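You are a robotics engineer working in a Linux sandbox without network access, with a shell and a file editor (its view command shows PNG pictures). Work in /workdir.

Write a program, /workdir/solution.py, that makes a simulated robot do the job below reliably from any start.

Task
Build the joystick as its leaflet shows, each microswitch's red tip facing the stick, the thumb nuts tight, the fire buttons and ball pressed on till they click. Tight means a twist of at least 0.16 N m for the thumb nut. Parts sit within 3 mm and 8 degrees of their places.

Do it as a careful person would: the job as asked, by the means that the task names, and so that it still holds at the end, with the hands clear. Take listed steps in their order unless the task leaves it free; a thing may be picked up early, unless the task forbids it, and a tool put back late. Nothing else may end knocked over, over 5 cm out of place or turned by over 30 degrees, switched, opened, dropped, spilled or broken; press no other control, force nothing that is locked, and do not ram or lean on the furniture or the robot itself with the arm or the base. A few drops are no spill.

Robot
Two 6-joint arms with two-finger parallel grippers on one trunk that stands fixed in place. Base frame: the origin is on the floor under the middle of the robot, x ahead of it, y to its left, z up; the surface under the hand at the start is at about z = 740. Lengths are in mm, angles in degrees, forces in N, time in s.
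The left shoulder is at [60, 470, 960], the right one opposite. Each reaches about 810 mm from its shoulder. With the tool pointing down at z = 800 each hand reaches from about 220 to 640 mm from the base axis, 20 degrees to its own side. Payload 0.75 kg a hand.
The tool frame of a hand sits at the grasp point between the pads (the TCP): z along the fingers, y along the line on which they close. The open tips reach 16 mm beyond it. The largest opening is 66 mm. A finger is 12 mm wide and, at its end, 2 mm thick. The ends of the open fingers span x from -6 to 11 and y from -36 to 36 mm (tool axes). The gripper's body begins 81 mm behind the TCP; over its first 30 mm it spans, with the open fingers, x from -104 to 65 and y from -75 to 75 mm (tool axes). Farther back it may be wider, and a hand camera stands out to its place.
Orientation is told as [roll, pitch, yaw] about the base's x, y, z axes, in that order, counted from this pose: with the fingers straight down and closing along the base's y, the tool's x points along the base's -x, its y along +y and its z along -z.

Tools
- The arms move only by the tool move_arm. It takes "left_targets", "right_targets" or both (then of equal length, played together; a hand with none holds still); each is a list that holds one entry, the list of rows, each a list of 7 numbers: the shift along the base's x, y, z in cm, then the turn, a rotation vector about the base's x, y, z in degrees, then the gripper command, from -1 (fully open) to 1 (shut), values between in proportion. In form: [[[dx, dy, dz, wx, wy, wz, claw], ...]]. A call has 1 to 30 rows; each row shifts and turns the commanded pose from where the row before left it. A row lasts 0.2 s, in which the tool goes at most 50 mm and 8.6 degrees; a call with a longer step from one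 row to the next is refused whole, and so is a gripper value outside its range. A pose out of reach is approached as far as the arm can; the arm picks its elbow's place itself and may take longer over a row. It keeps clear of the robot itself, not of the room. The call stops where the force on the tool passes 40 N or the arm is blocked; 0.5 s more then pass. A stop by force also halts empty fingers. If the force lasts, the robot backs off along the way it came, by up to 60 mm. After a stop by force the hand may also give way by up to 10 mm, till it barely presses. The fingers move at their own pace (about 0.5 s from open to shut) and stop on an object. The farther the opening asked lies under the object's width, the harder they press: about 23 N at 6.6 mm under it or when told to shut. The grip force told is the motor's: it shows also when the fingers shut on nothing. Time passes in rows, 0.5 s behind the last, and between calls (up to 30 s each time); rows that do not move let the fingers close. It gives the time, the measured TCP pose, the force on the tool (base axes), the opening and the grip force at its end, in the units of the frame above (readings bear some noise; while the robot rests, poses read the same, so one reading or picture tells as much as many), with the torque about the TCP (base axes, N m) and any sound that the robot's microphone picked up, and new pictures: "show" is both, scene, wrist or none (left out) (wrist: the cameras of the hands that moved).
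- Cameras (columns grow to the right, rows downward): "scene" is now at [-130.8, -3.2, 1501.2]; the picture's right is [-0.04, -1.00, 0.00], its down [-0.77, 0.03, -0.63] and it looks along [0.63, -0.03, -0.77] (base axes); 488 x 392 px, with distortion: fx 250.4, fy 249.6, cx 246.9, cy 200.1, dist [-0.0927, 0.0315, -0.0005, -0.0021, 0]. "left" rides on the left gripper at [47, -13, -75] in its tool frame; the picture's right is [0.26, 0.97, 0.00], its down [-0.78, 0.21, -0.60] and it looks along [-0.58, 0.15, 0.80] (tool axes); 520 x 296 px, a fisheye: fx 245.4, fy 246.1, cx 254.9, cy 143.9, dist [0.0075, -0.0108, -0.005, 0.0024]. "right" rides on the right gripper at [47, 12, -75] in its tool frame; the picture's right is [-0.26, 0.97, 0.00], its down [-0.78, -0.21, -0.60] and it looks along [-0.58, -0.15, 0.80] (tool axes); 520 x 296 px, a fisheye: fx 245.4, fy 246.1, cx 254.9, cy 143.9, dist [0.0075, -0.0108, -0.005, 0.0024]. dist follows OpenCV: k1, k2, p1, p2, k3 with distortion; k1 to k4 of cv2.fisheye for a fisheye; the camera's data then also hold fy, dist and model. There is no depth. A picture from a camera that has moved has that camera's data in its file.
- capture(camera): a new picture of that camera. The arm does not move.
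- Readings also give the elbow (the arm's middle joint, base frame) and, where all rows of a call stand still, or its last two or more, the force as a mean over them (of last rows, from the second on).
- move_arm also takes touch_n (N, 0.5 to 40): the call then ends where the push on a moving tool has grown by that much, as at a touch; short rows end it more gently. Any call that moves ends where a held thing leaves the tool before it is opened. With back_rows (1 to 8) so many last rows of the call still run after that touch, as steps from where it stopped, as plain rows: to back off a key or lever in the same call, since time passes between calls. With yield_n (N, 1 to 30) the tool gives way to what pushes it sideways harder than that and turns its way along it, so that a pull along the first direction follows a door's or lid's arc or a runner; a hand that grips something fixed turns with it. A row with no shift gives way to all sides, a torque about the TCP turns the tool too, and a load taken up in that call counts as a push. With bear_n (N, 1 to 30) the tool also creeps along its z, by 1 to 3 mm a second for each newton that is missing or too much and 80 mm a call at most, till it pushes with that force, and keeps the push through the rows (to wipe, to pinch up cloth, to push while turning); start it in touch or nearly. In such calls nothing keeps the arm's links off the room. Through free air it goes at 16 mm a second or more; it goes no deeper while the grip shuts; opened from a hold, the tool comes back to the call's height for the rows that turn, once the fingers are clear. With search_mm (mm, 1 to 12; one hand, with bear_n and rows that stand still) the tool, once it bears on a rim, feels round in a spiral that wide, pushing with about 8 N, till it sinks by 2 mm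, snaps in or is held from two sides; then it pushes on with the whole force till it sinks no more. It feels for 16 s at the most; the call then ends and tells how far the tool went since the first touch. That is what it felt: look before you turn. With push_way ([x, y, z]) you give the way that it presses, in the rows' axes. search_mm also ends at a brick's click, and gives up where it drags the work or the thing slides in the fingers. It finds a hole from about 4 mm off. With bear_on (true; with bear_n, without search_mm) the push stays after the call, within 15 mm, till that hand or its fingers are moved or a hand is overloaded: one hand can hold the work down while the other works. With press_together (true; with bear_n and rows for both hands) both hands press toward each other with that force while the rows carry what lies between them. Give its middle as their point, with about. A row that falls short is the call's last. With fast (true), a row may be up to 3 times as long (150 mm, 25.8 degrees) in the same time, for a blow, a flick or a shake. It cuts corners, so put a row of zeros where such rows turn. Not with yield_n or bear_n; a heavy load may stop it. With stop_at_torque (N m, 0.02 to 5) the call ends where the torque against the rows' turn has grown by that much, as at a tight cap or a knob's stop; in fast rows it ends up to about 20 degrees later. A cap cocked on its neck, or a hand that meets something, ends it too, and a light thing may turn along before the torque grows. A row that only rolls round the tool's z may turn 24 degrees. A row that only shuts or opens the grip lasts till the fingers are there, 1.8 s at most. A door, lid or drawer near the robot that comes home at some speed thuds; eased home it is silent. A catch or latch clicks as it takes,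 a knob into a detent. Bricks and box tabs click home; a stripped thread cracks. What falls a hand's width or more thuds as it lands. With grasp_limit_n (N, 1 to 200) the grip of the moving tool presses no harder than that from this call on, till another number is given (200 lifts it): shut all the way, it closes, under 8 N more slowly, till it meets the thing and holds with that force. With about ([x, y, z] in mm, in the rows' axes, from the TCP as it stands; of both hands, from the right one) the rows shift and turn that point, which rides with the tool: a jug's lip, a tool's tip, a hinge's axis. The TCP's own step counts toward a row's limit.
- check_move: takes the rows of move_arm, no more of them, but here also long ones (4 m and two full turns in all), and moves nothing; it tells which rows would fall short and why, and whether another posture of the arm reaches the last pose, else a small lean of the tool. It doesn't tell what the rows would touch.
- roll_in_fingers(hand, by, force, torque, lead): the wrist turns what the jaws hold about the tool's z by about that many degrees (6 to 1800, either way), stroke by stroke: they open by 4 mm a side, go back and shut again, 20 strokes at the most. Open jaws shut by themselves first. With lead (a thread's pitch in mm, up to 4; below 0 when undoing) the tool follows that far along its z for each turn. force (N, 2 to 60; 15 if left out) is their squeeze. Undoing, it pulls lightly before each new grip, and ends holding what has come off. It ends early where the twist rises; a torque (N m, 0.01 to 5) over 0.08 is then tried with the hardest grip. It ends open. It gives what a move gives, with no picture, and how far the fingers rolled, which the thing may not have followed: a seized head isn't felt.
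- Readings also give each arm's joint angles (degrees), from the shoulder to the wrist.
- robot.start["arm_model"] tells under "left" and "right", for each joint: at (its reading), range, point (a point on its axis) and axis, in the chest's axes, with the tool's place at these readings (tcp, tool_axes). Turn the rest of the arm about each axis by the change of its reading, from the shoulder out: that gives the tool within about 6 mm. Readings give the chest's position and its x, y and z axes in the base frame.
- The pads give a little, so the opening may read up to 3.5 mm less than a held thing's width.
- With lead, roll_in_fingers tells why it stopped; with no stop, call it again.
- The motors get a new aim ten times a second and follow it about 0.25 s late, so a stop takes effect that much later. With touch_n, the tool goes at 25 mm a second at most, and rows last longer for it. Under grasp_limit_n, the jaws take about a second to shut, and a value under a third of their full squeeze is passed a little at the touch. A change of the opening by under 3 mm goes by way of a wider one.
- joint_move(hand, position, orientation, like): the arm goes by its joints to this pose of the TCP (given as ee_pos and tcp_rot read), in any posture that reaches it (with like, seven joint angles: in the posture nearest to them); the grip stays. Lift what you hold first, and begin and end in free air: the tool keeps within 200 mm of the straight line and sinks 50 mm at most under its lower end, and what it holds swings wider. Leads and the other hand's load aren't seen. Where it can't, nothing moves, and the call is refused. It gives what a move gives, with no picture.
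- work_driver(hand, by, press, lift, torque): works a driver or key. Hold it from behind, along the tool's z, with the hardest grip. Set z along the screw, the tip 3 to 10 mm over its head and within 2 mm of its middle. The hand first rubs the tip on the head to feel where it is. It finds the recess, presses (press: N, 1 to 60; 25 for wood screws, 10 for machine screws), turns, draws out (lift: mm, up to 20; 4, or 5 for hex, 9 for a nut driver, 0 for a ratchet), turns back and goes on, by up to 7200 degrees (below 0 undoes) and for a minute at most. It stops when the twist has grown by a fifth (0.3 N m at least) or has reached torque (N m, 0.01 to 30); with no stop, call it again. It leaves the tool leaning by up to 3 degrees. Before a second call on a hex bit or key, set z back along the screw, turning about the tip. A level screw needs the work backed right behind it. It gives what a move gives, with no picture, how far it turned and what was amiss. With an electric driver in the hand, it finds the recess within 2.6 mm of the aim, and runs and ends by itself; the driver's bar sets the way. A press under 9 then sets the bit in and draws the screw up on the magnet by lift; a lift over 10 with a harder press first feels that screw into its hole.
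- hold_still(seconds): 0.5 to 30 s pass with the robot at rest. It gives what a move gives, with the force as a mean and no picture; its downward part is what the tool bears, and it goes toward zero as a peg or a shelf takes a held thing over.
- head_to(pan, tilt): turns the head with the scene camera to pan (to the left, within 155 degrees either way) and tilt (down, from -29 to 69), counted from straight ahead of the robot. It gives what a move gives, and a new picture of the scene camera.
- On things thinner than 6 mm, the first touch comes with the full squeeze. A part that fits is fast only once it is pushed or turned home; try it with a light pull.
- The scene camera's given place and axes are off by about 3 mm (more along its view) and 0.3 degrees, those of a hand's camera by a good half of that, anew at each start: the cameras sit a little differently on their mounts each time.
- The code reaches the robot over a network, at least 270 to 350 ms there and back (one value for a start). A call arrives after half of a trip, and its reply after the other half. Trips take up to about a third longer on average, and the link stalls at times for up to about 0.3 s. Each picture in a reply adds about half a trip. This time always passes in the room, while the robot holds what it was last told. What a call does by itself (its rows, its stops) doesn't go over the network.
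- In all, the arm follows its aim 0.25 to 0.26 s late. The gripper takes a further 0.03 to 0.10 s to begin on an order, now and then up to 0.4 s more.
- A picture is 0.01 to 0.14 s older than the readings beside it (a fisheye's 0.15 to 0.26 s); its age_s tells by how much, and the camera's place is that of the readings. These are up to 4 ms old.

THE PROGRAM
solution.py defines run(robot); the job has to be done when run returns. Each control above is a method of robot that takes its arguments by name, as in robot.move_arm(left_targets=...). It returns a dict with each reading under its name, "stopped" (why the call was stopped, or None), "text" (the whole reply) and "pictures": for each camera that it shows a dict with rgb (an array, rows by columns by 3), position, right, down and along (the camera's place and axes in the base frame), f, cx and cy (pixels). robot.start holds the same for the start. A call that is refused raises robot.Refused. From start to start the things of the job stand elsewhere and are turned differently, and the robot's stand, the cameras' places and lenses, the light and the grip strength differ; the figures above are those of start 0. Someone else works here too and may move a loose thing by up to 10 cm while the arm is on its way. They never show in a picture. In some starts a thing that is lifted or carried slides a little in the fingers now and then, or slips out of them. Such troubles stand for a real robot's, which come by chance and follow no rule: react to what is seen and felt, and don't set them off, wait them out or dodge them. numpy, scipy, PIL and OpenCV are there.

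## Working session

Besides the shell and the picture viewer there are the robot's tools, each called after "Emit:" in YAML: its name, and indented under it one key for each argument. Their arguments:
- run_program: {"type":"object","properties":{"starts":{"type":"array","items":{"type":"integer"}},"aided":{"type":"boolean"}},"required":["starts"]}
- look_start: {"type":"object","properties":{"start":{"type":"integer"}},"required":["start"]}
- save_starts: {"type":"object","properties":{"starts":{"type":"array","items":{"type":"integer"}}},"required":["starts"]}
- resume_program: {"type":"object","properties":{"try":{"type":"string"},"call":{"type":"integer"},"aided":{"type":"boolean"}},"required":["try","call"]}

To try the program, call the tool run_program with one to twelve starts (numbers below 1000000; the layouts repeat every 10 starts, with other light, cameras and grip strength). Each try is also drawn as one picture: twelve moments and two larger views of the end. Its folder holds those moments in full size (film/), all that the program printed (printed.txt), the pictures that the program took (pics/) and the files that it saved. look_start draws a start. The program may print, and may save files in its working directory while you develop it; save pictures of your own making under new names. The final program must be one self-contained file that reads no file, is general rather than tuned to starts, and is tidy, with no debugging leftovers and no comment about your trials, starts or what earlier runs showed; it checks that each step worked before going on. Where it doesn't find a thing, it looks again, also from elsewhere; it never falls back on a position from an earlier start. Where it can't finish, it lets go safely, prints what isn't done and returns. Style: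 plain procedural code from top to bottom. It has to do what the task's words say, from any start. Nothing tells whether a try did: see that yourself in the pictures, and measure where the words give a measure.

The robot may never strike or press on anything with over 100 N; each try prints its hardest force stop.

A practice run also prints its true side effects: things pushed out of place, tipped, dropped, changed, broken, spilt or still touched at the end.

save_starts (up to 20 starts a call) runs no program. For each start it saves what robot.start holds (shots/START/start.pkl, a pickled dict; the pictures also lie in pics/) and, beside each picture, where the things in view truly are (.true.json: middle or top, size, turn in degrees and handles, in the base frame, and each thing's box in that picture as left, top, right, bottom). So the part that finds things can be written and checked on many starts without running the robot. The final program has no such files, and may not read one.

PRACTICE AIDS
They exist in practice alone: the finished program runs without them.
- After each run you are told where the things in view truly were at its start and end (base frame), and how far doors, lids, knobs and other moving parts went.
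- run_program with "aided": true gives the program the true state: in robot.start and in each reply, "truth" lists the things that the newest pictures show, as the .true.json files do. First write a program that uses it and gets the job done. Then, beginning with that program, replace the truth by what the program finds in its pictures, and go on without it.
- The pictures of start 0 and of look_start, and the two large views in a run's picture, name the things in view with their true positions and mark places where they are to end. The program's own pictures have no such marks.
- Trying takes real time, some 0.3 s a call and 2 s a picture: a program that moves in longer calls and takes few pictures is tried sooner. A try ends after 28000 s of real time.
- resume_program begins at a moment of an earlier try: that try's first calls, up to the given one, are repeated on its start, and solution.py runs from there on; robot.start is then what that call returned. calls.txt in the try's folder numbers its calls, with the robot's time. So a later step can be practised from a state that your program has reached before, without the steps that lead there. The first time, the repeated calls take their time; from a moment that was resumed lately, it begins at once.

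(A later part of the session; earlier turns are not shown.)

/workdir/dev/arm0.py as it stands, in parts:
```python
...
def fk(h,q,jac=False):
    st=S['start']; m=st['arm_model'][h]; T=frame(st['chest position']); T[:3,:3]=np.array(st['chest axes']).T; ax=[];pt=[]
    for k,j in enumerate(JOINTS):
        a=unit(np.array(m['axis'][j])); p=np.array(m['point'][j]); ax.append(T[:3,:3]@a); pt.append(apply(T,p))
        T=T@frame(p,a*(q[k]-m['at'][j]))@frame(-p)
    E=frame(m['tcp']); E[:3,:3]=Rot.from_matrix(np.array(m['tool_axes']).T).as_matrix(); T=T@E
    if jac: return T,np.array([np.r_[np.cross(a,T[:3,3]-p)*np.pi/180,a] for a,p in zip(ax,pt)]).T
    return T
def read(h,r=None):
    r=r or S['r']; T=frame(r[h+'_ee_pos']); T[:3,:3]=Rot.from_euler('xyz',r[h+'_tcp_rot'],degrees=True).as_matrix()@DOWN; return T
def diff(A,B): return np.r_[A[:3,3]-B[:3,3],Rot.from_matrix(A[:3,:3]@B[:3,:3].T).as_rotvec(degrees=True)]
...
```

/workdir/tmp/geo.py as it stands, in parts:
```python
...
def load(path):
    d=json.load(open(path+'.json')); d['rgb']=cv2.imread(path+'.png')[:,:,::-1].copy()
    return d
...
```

View /workdir/tmp/a.png

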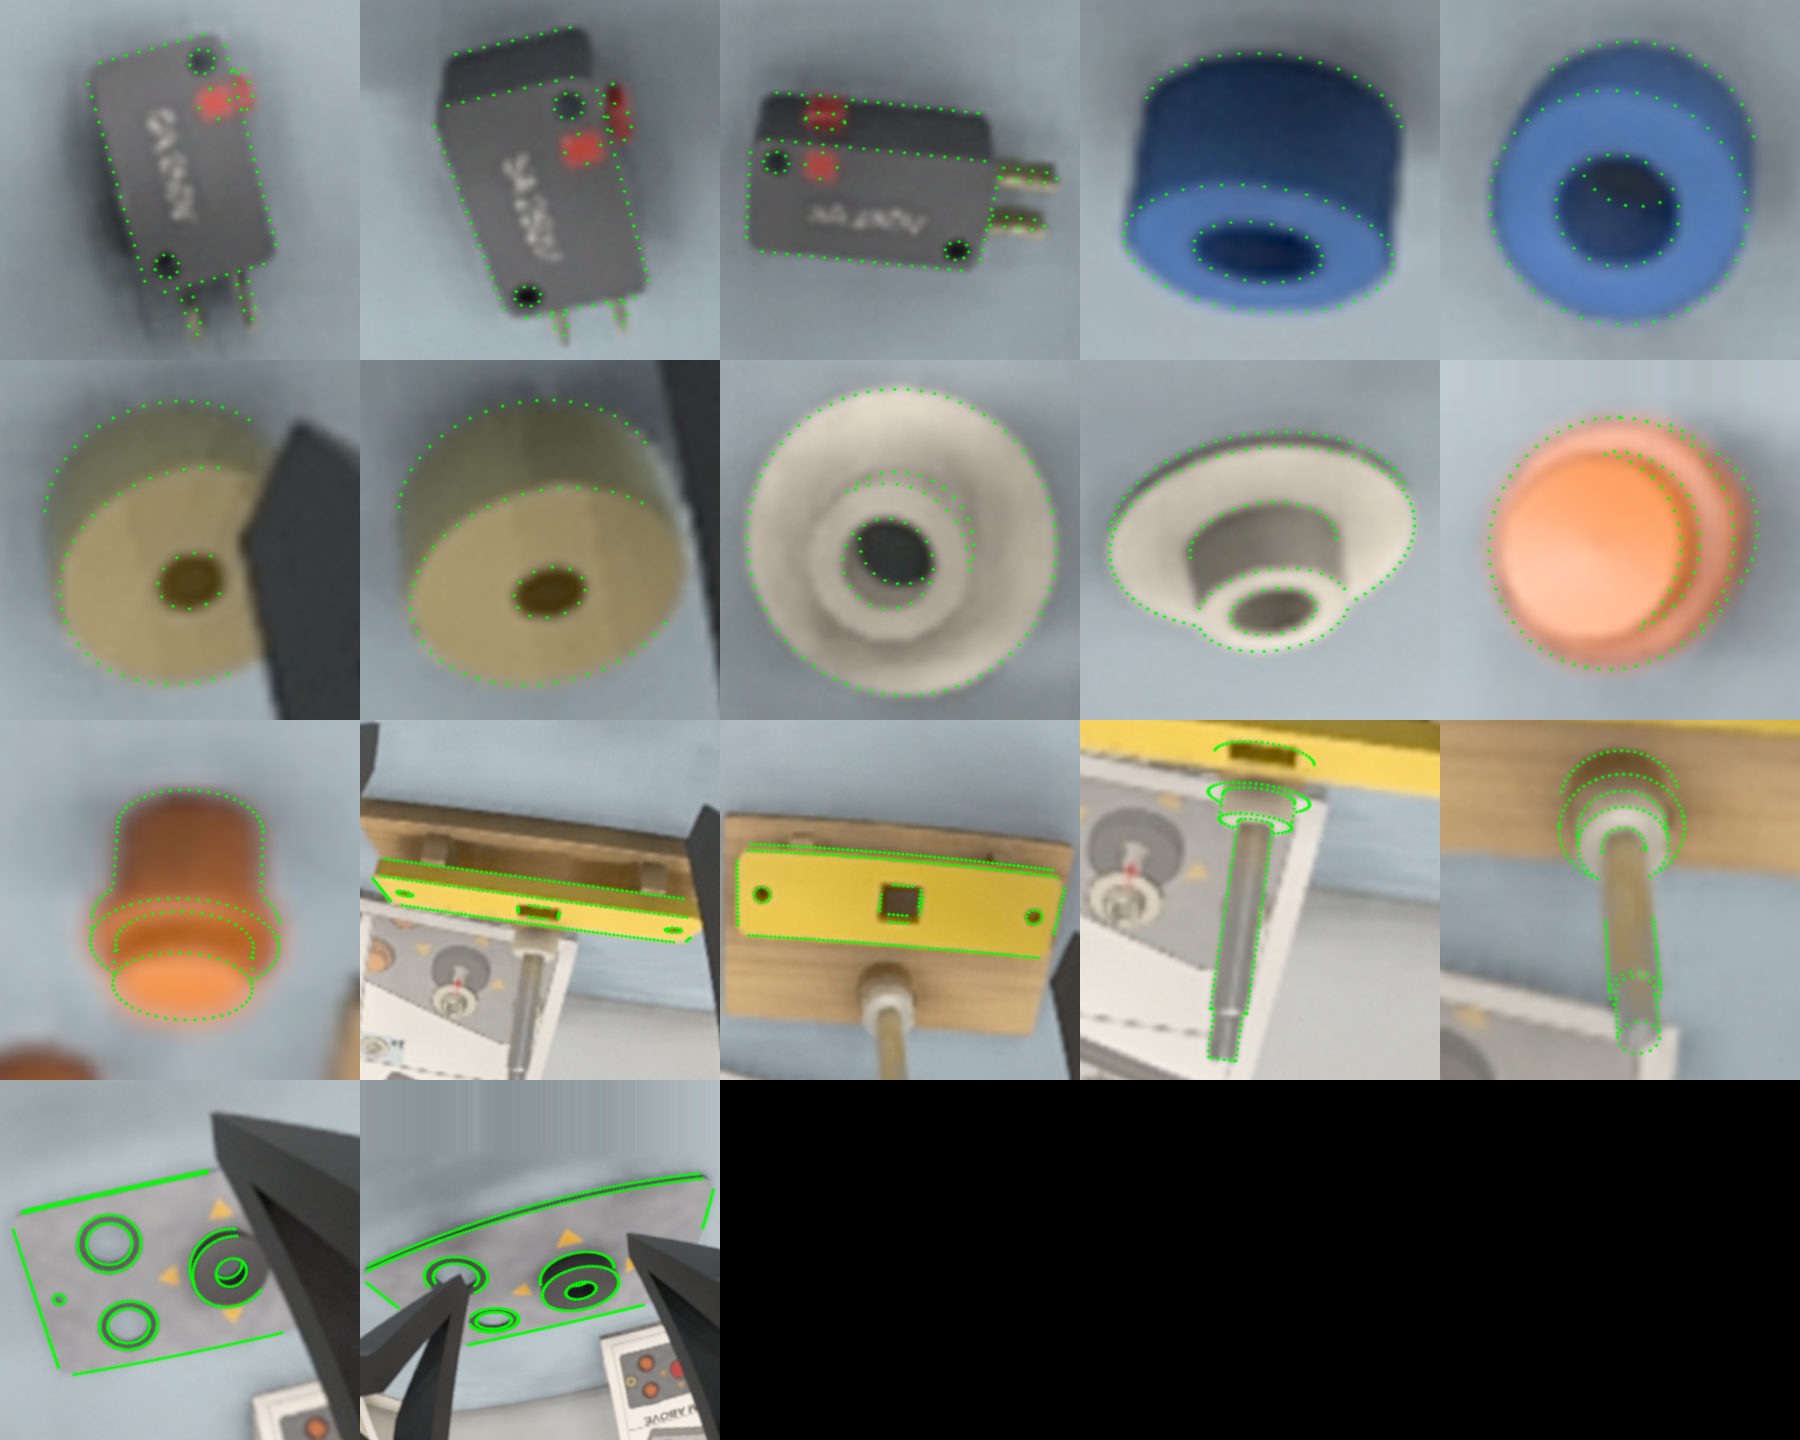

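```bash
cd /workdir
cd dev; python3 - <<'E'
import pickle,numpy as np,glob
exec(open('track.py').read()); exec(open('arm0.py').read())
np.set_printoptions(suppress=True,linewidth=200,precision=2)
S['start']=pickle.load(open('../shots/1/start.pkl','rb'))
L=pickle.load(open('../runs/007_start1/log.pkl','rb'))[2:]
tau=[];e=[];ce=[]
for l in L:
    T,J=fk('left',l['q'],True); r=l['r']; w=np.r_[np.array(r['left_contact_force'])*180/np.pi/1000,r['left_wrist_torque']]
    tau.append(J.T@w); e.append(l['qc']-l['q']); ce.append(diff(fk('left',l['qc']),T))
tau=np.array(tau);e=np.array(e);ce=np.array(ce)
for j in range(6):
    A=np.c_[tau[:,j],np.ones(len(e))]; c=np.linalg.lstsq(A,e[:,j],rcond=None)[0]; print(j,c,'res',(A@c-e[:,j]).std().round(3),'e',e[:,j].std().round(3),'tau range',np.percentile(tau[:,j],[5,95]))
print(ce[14:36].round(1))
print(tau[14:36].round(2))
E
```

```text
0 [-0.3   0.38] res 0.143 e 0.169 tau range [-0.44  0.48]
1 [-0.41 -0.07] res 0.455 e 0.943 tau range [-2.46  3.36]
2 [-0.14 -0.45] res 0.264 e 0.412 tau range [-3.04  3.24]
3 [-0.61 -0.83] res 0.133 e 0.167 tau range [-0.25  0.28]
4 [-0.14 -0.08] res 0.23 e 0.274 tau range [-1.84  1.47]
5 [-2.84  0.8 ] res 0.216 e 0.258 tau range [-0.07  0.08]
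[[ 3.9 -2.9  0.4  0.1 -1.  -0.1]
 [ 5.1 -4.4  3.  -0.2 -1.4 -0.1]
 [ 6.  -4.   4.9 -0.3 -1.5 -0.2]
 [ 5.5 -3.5  5.4 -0.3 -1.6 -0.1]
 [ 6.4 -4.   7.1 -0.5 -1.8 -0.2]
 [ 7.7 -4.6 10.  -0.7 -2.1 -0.4]
 [ 7.6 -4.8 11.3 -0.8 -2.2 -0.1]
 [ 7.2 -4.1 12.  -1.  -2.1 -0.1]
 [ 6.4 -4.7 13.9 -0.8 -2.2  0.1]
 [ 6.3 -3.9 14.6 -0.9 -2.2  0.1]
 [ 6.8 -4.4 15.5 -1.2 -2.4 -0. ]
 [ 6.3 -3.9 16.2 -1.1 -2.5 -0.1]
 [ 7.2 -4.2 17.1 -1.1 -2.6  0.2]
 [ 6.7 -5.2 17.3 -1.  -2.6 -0. ]
 [ 6.5 -3.6 16.7 -0.8 -2.4 -0.2]
 [ 5.9 -3.8 16.7 -0.8 -2.6  0.2]
 [ 7.2 -4.7 18.3 -1.4 -2.6  0.3]
 [ 6.8 -5.  18.6 -1.2 -2.7  0.1]
 [ 6.7 -5.1 19.  -1.2 -2.8 -0.1]
 [ 6.5 -3.8 19.5 -1.  -3.   0.2]
 [ 5.6 -4.2 20.1 -1.2 -2.9  0.1]
 [ 6.6 -4.1 19.7 -1.2 -2.8  0.1]]
[[ 0.1   1.3   4.4   0.07  2.43  0.03]
 [ 0.25  1.69  3.5   0.    1.92  0.01]
 [ 0.36  1.1   1.61  0.26  0.86  0.08]
 [-0.19  1.12  1.06  0.03  0.43  0.07]
 [ 0.79  2.54  3.31  0.4   1.18  0.04]
 [ 0.21  2.48  2.91  0.14  1.24  0.06]
 [ 0.06  2.37  2.64  0.11  1.12  0.05]
 [ 0.47  2.89  2.91  0.31  1.01  0.07]
 [ 0.43  3.07  2.47  0.22  0.5   0.06]
 [-0.    3.38  2.59  0.09  0.34  0.02]
 [ 0.23  2.12 -0.11  0.04 -0.76  0.01]
 [ 0.38  2.74  1.27  0.08 -0.14  0.  ]
 [ 0.28  3.27  2.32  0.2   0.52  0.06]
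 [ 0.43  2.85  1.69  0.28  0.28  0.08]
 [ 0.43  1.85 -0.13  0.23 -0.62  0.02]
 [ 0.25  3.26  2.17  0.23  0.14  0.09]
 [ 0.11  3.16  2.06  0.17  0.34  0.04]
 [-0.04  3.4   2.45  0.1   0.57  0.07]
 [ 0.34  3.51  2.49  0.29  0.57  0.07]
 [ 0.22  3.46  2.63  0.17  0.64  0.06]
 [ 0.52  2.98  1.67  0.15  0.21 -0.  ]
 [ 0.23  3.35  2.31  0.05  0.5   0.01]]
```

```bash
cd /workdir; ls; ls dev runs; cat dev/track.py
```

```text
dev
pics
runs
shots
solution.py
start0
tmp
dev:
arm0.py
base.py
calib.py
e1.py
e2.py
e3.py
f1.py
k1.py
k2.py
k3.py
m1.py
m2.py
m3.py
mont.py
track.py
vis0.py

runs:
002_start1
003_start0
004_start0
005_start13
005_start3
006_start1
007_start1
import numpy as np, cv2
from scipy.spatial.transform import Rotation as Rot

# ---------------------------------------------------------------- poses and cameras

def frame(shift=(0, 0, 0), turn=(0, 0, 0)):
    """A 4 x 4 pose from a shift (mm) and a rotation vector (degrees)."""
    T = np.eye(4)
    T[:3, :3] = Rot.from_rotvec(turn, degrees=True).as_matrix()
    T[:3, 3] = shift
    return T

def inv(T):
    out = np.eye(4)
    out[:3, :3] = T[:3, :3].T
    out[:3, 3] = -T[:3, :3].T @ T[:3, 3]
    return out

def apply(T, points):
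    return np.asarray(points, float) @ T[:3, :3].T + T[:3, 3]

def turn_of(T):
    return Rot.from_matrix(T[:3, :3]).as_rotvec(degrees=True)

def six(T):
    return np.r_[T[:3, 3], turn_of(T)]

def norm(v):
    return float(np.linalg.norm(v))

def unit(v):
    return v / (np.linalg.norm(v, axis=-1, keepdims=True) + 1e-12)

def camera_pose(pic):
    u, _, v = np.linalg.svd(np.array([pic["right"], pic["down"], pic["along"]], float).T)
    T = frame(pic["position"])
    T[:3, :3] = u @ v
    return T

def project(pic, points):
    """Pixels of points given in the camera's own frame."""
    x, y, z = points[..., 0], points[..., 1], points[..., 2]
    k = pic["dist"]
    if pic["model"] == "fisheye":
        r = np.hypot(x, y) + 1e-9
        t = np.arctan2(r, z)
        s = t * (1 + k[0] * t**2 + k[1] * t**4 + k[2] * t**6 + k[3] * t**8) / r
        u, v = s * x, s * y
    else:
        x, y = x / np.maximum(z, 1), y / np.maximum(z, 1)
        r2 = x * x + y * y
        s = 1 + k[0] * r2 + k[1] * r2**2 + k[4] * r2**3
        u = s * x + 2 * k[2] * x * y + k[3] * (r2 + 2 * x * x)
        v = s * y + k[2] * (r2 + 2 * y * y) + 2 * k[3] * x * y
    return np.stack([pic["f"] * u + pic["cx"], pic["fy"] * v + pic["cy"]], -1)

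def rays(pic, pixels):
    """Unit rays, in the camera's own frame, through pixels."""
    pixels = np.asarray(pixels, float).reshape(-1, 1, 2)
    K = np.array([[pic["f"], 0, pic["cx"]], [0, pic["fy"], pic["cy"]], [0, 0, 1]])
    undistort = cv2.fisheye.undistortPoints if pic["model"] == "fisheye" else cv2.undistortPoints
    flat = undistort(pixels, K, np.asarray(pic["dist"], float)).reshape(-1, 2)
    return unit(np.c_[flat, np.ones(len(flat))])

# ---------------------------------------------------------------- shapes

def block(x, y, half_x, half_y, z0, z1, colour, hole=None, corner=0.5, weight=1.0):
    return dict(round=False, at=np.array([x, y]), half=np.array([half_x, half_y]), z=(z0, z1),
                colour=colour, hole=hole, corner=corner, weight=weight)

def rod(x, y, radius, z0, z1, colour, hole=None, weight=1.0):
    return dict(round=True, at=np.array([x, y]), half=radius, z=(z0, z1), colour=colour, hole=hole, weight=weight)

def side_span(solid, half, eye, dirs):
    """Where rays enter and leave the endless upright prism of a solid."""
    o, d = eye[:2] - solid["at"], dirs[:, :2]
    if solid["round"]:
        a, b = (d * d).sum(1) + 1e-12, d @ o
        disc = b * b - a * (o @ o - half * half)
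        root = np.sqrt(np.maximum(disc, 0))
        return np.where(disc > 0, (-b - root) / a, np.inf), np.where(disc > 0, (-b + root) / a, -np.inf)
    d = np.where(np.abs(d) < 1e-9, 1e-9, d)
    t0, t1 = (-np.asarray(half) - o) / d, (np.asarray(half) - o) / d
    return np.minimum(t0, t1).max(1), np.maximum(t0, t1).min(1)

def cast(scene, dirs):
    """Range and expected colour along camera rays through a list of (solids, pose in the camera)."""
    depth, colour = np.full(len(dirs), np.inf), np.tile(np.array(TABLE_COLOUR, float), (len(dirs), 1))
    for solids, T in scene:
        eye, d = inv(T)[:3, 3], dirs @ T[:3, :3]
        dz = np.where(np.abs(d[:, 2]) < 1e-9, 1e-9, d[:, 2])
        for s in solids:
            za, zb = (s["z"][0] - eye[2]) / dz, (s["z"][1] - eye[2]) / dz
            top = np.minimum(za, zb)
            t0, t1 = side_span(s, s["half"], eye, d)
            t0, t1 = np.maximum(t0, top), np.minimum(t1, np.maximum(za, zb))
            if s["hole"] is not None:
                h0, h1 = side_span(s, s["hole"], eye, d)
                t0 = np.where((h0 < t0) & (t0 < h1), h1, t0)
            hit = (t0 < t1) & (t0 > 0) & (t0 < depth)
            depth[hit] = t0[hit]
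            colour[hit] = np.where((t0[hit] == top[hit])[:, None], 1.0, 0.5) * s["colour"]
    return depth, colour

def outline(solids, eye, step):
    """Points, directions and weights along the edges of solids, as seen from eye."""
    P, D, W = [], [], []
    def line(a, b, s):
        a, b = np.array(a, float), np.array(b, float)
        n = s.setdefault("counts", {}).setdefault((len(P) - first, step), max(1, int(norm(b - a) / step)))
        P.append(a + (b - a) * ((np.arange(n) + 0.5) / n)[:, None])
        D.append(np.tile(unit(b - a), (n, 1)))
        W.append(np.full(n, s["weight"]))
    for s in solids:
        if s["weight"] == 0:
            continue
        first = len(P)
        (x, y), (z0, z1) = s["at"], s["z"]
        for half in [s["half"]] + ([] if s["hole"] is None else [s["hole"]]):
            for z in (z1, z0) if z1 - z0 > 1.5 else (z1,):
                if s["round"]:
                    n = s["counts"].setdefault((len(P) - first, step), max(8, int(6.3 * half / step))) if s.setdefault("counts", {}) is not None else 0
                    a = np.arange(n) * 2 * np.pi / n
                    P.append(np.c_[x + half * np.cos(a), y + half * np.sin(a), 0 * a + z])
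                    D.append(np.c_[-np.sin(a), np.cos(a), 0 * a])
                    W.append(np.full(n, s["weight"]))
                else:
                    hx, hy, c = half[0], half[1], s["corner"]
                    for k in (-1, 1):
                        line((x - hx + c, y + k * hy, z), (x + hx - c, y + k * hy, z), s)
                        line((x + k * hx, y - hy + c, z), (x + k * hx, y + hy - c, z), s)
        if z1 - z0 < 3:
            continue
        if s["round"]:
            to_eye = eye[:2] - s["at"]
            spread = np.arccos(min(1.0, s["half"] / (norm(to_eye) + 1e-9)))
            sides = [s["half"] * np.array([np.cos(a), np.sin(a)]) for a in np.arctan2(to_eye[1], to_eye[0]) + np.array([-spread, spread])]
        else:
            sides = [s["half"] * k for k in ((1, 1), (1, -1), (-1, 1), (-1, -1))] if s["corner"] < 1 else []
        for dx, dy in sides:
            line((x + dx, y + dy, z0 + 0.7), (x + dx, y + dy, z1 - 0.7), s)
    return np.vstack(P), np.vstack(D), np.concatenate(W)

TABLE_COLOUR = (135, 155, 168)
BLACK, CREAM, STEEL, SHINY = (52, 50, 52), (205, 195, 175), (170, 170, 170), (141, 140, 139)

def sample(image, pixels):
    pixels = pixels.astype(np.float32)
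    return cv2.remap(image, pixels[..., 0], pixels[..., 1], cv2.INTER_LINEAR, borderMode=cv2.BORDER_REPLICATE)

def visible_edges(pic, solids, T, others=(), step=2.0):
    """The edges of solids that show in a picture, each with the change of colour expected across it."""
    P, D, W = outline(solids, inv(T)[:3, 3], step)
    X = apply(T, P)
    uv = project(pic, X)
    along = project(pic, apply(T, P + 0.1 * D)) - uv
    across = unit(along)[:, ::-1] * (1, -1)
    h, w = pic["free"].shape
    ok = (X[:, 2] > 0.35 * np.linalg.norm(X, axis=1)) & (uv > 3).all(1) & (uv < (w - 4, h - 4)).all(1)
    ok[ok] = pic["free"][uv[ok, 1].round().astype(int), uv[ok, 0].round().astype(int)] > 0
    index = np.flatnonzero(ok)
    if len(index) == 0:
        return index, P[:0], W[:0], uv[:0], P[:0], W[:0] > 0
    uv, across = uv[ok], across[ok]
    depth, colour = cast([(solids, T)] + list(others), rays(pic, np.vstack([uv - 0.3 * across, uv + 0.3 * across, uv - 1.6 * across, uv + 1.6 * across])))
    depth, colour = depth.reshape(4, -1), colour.reshape(4, -1, 3)
    change = colour[1] - colour[0]
    seen = np.abs(depth[:2] - np.linalg.norm(X[ok], axis=1)).min(0) < 0.012 * np.linalg.norm(X[ok], axis=1)
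    seen &= np.linalg.norm(change, axis=1) > 25
    crowded = np.linalg.norm(colour[3] - colour[2] - change, axis=1) > 0.35 * np.linalg.norm(change, axis=1)
    shiny = (colour[:2] == SHINY).all(2).any(0) & (colour[:2].mean(2).min(0) > 75)
    weight = W[ok] * np.where(crowded, 0.25, 1.0)
    return index[seen], P[ok][seen], weight[seen], across[seen], unit(change[seen]), shiny[seen]

def find_edges(pic, uv, across, change, shiny, reach):
    """How far along its normal each expected edge truly lies, and how strong it is."""
    s = np.arange(-reach - 1, reach + 1.01, 0.5)
    profile = sample(pic["smooth"], uv[:, None] + across[:, None] * s[None, :, None])
    slope = profile[:, 2:] - profile[:, :-2]
    g = np.einsum("nsc,nc->ns", slope, change)
    g = np.where(shiny[:, None], np.abs(g), g)
    peak = (g[:, 1:-1] >= g[:, :-2]) & (g[:, 1:-1] >= g[:, 2:])
    score = np.where(peak, np.sqrt(np.maximum(g[:, 1:-1], 0)), 0) * np.exp(-0.5 * (s[2:-2] / (0.8 * reach)) ** 2)
    i, n = score.argmax(1) + 1, np.arange(len(uv))
    a, b, c = g[n, i - 1], g[n, i], g[n, i + 1]
    shift = s[i + 1] + 0.25 * np.clip((a - c) / np.minimum(a - 2 * b + c, -1e-6), -1, 1)
    return shift, np.where(score.max(1) > 0, b, 0)

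def fit(pic, solids, T, doubt, reaches=(8, 5, 3, 2, 2), others=(), step=2.0, pivot=(0, 0, 0)):
    """Refine the pose T of solids in the camera's frame by their edges; doubt tells how far it may be off, in its own axes."""
    prior, hinge = T, frame(pivot)
    quality, spread = 0.0, np.asarray(doubt, float)
    for reach in reaches:
        _, P, weight, across, change, shiny = visible_edges(pic, solids, T, others, step)
        if len(P) < 8:
            return prior, 0.0, np.asarray(doubt, float)
        uv = project(pic, apply(T, P))
        shift, strength = find_edges(pic, uv, across, change, shiny, reach)
        trust = weight * np.clip((strength - 3) / 12, 0, 1)
        J = np.stack([((project(pic, apply(T @ hinge @ frame(e[:3], e[3:]) @ inv(hinge), P)) - uv) * across).sum(1) / 0.05 for e in 0.05 * np.eye(6)], 1)
        off, stiff, x = six(inv(hinge) @ inv(prior) @ T @ hinge), np.diag(1 / np.square(doubt)), np.zeros(6)
        for scale in np.geomspace(reach, max(0.5, 0.18 * reach), 6):
            w = trust / (1 + ((shift - J @ x) / scale) ** 2) ** 2 / max(0.5, 0.2 * reach) ** 2
            H = J.T @ (J * w[:, None]) + stiff
            x = np.linalg.solve(H, J.T @ (w * shift) - stiff @ off)
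        T = T @ hinge @ frame(x[:3], x[3:]) @ inv(hinge)
        quality = float((weight * (strength > 5) * (np.abs(shift - J @ x) < 0.9)).sum() / weight.sum())
        spread = np.sqrt(np.diag(np.linalg.inv(H)))
    return T, quality, spread
```

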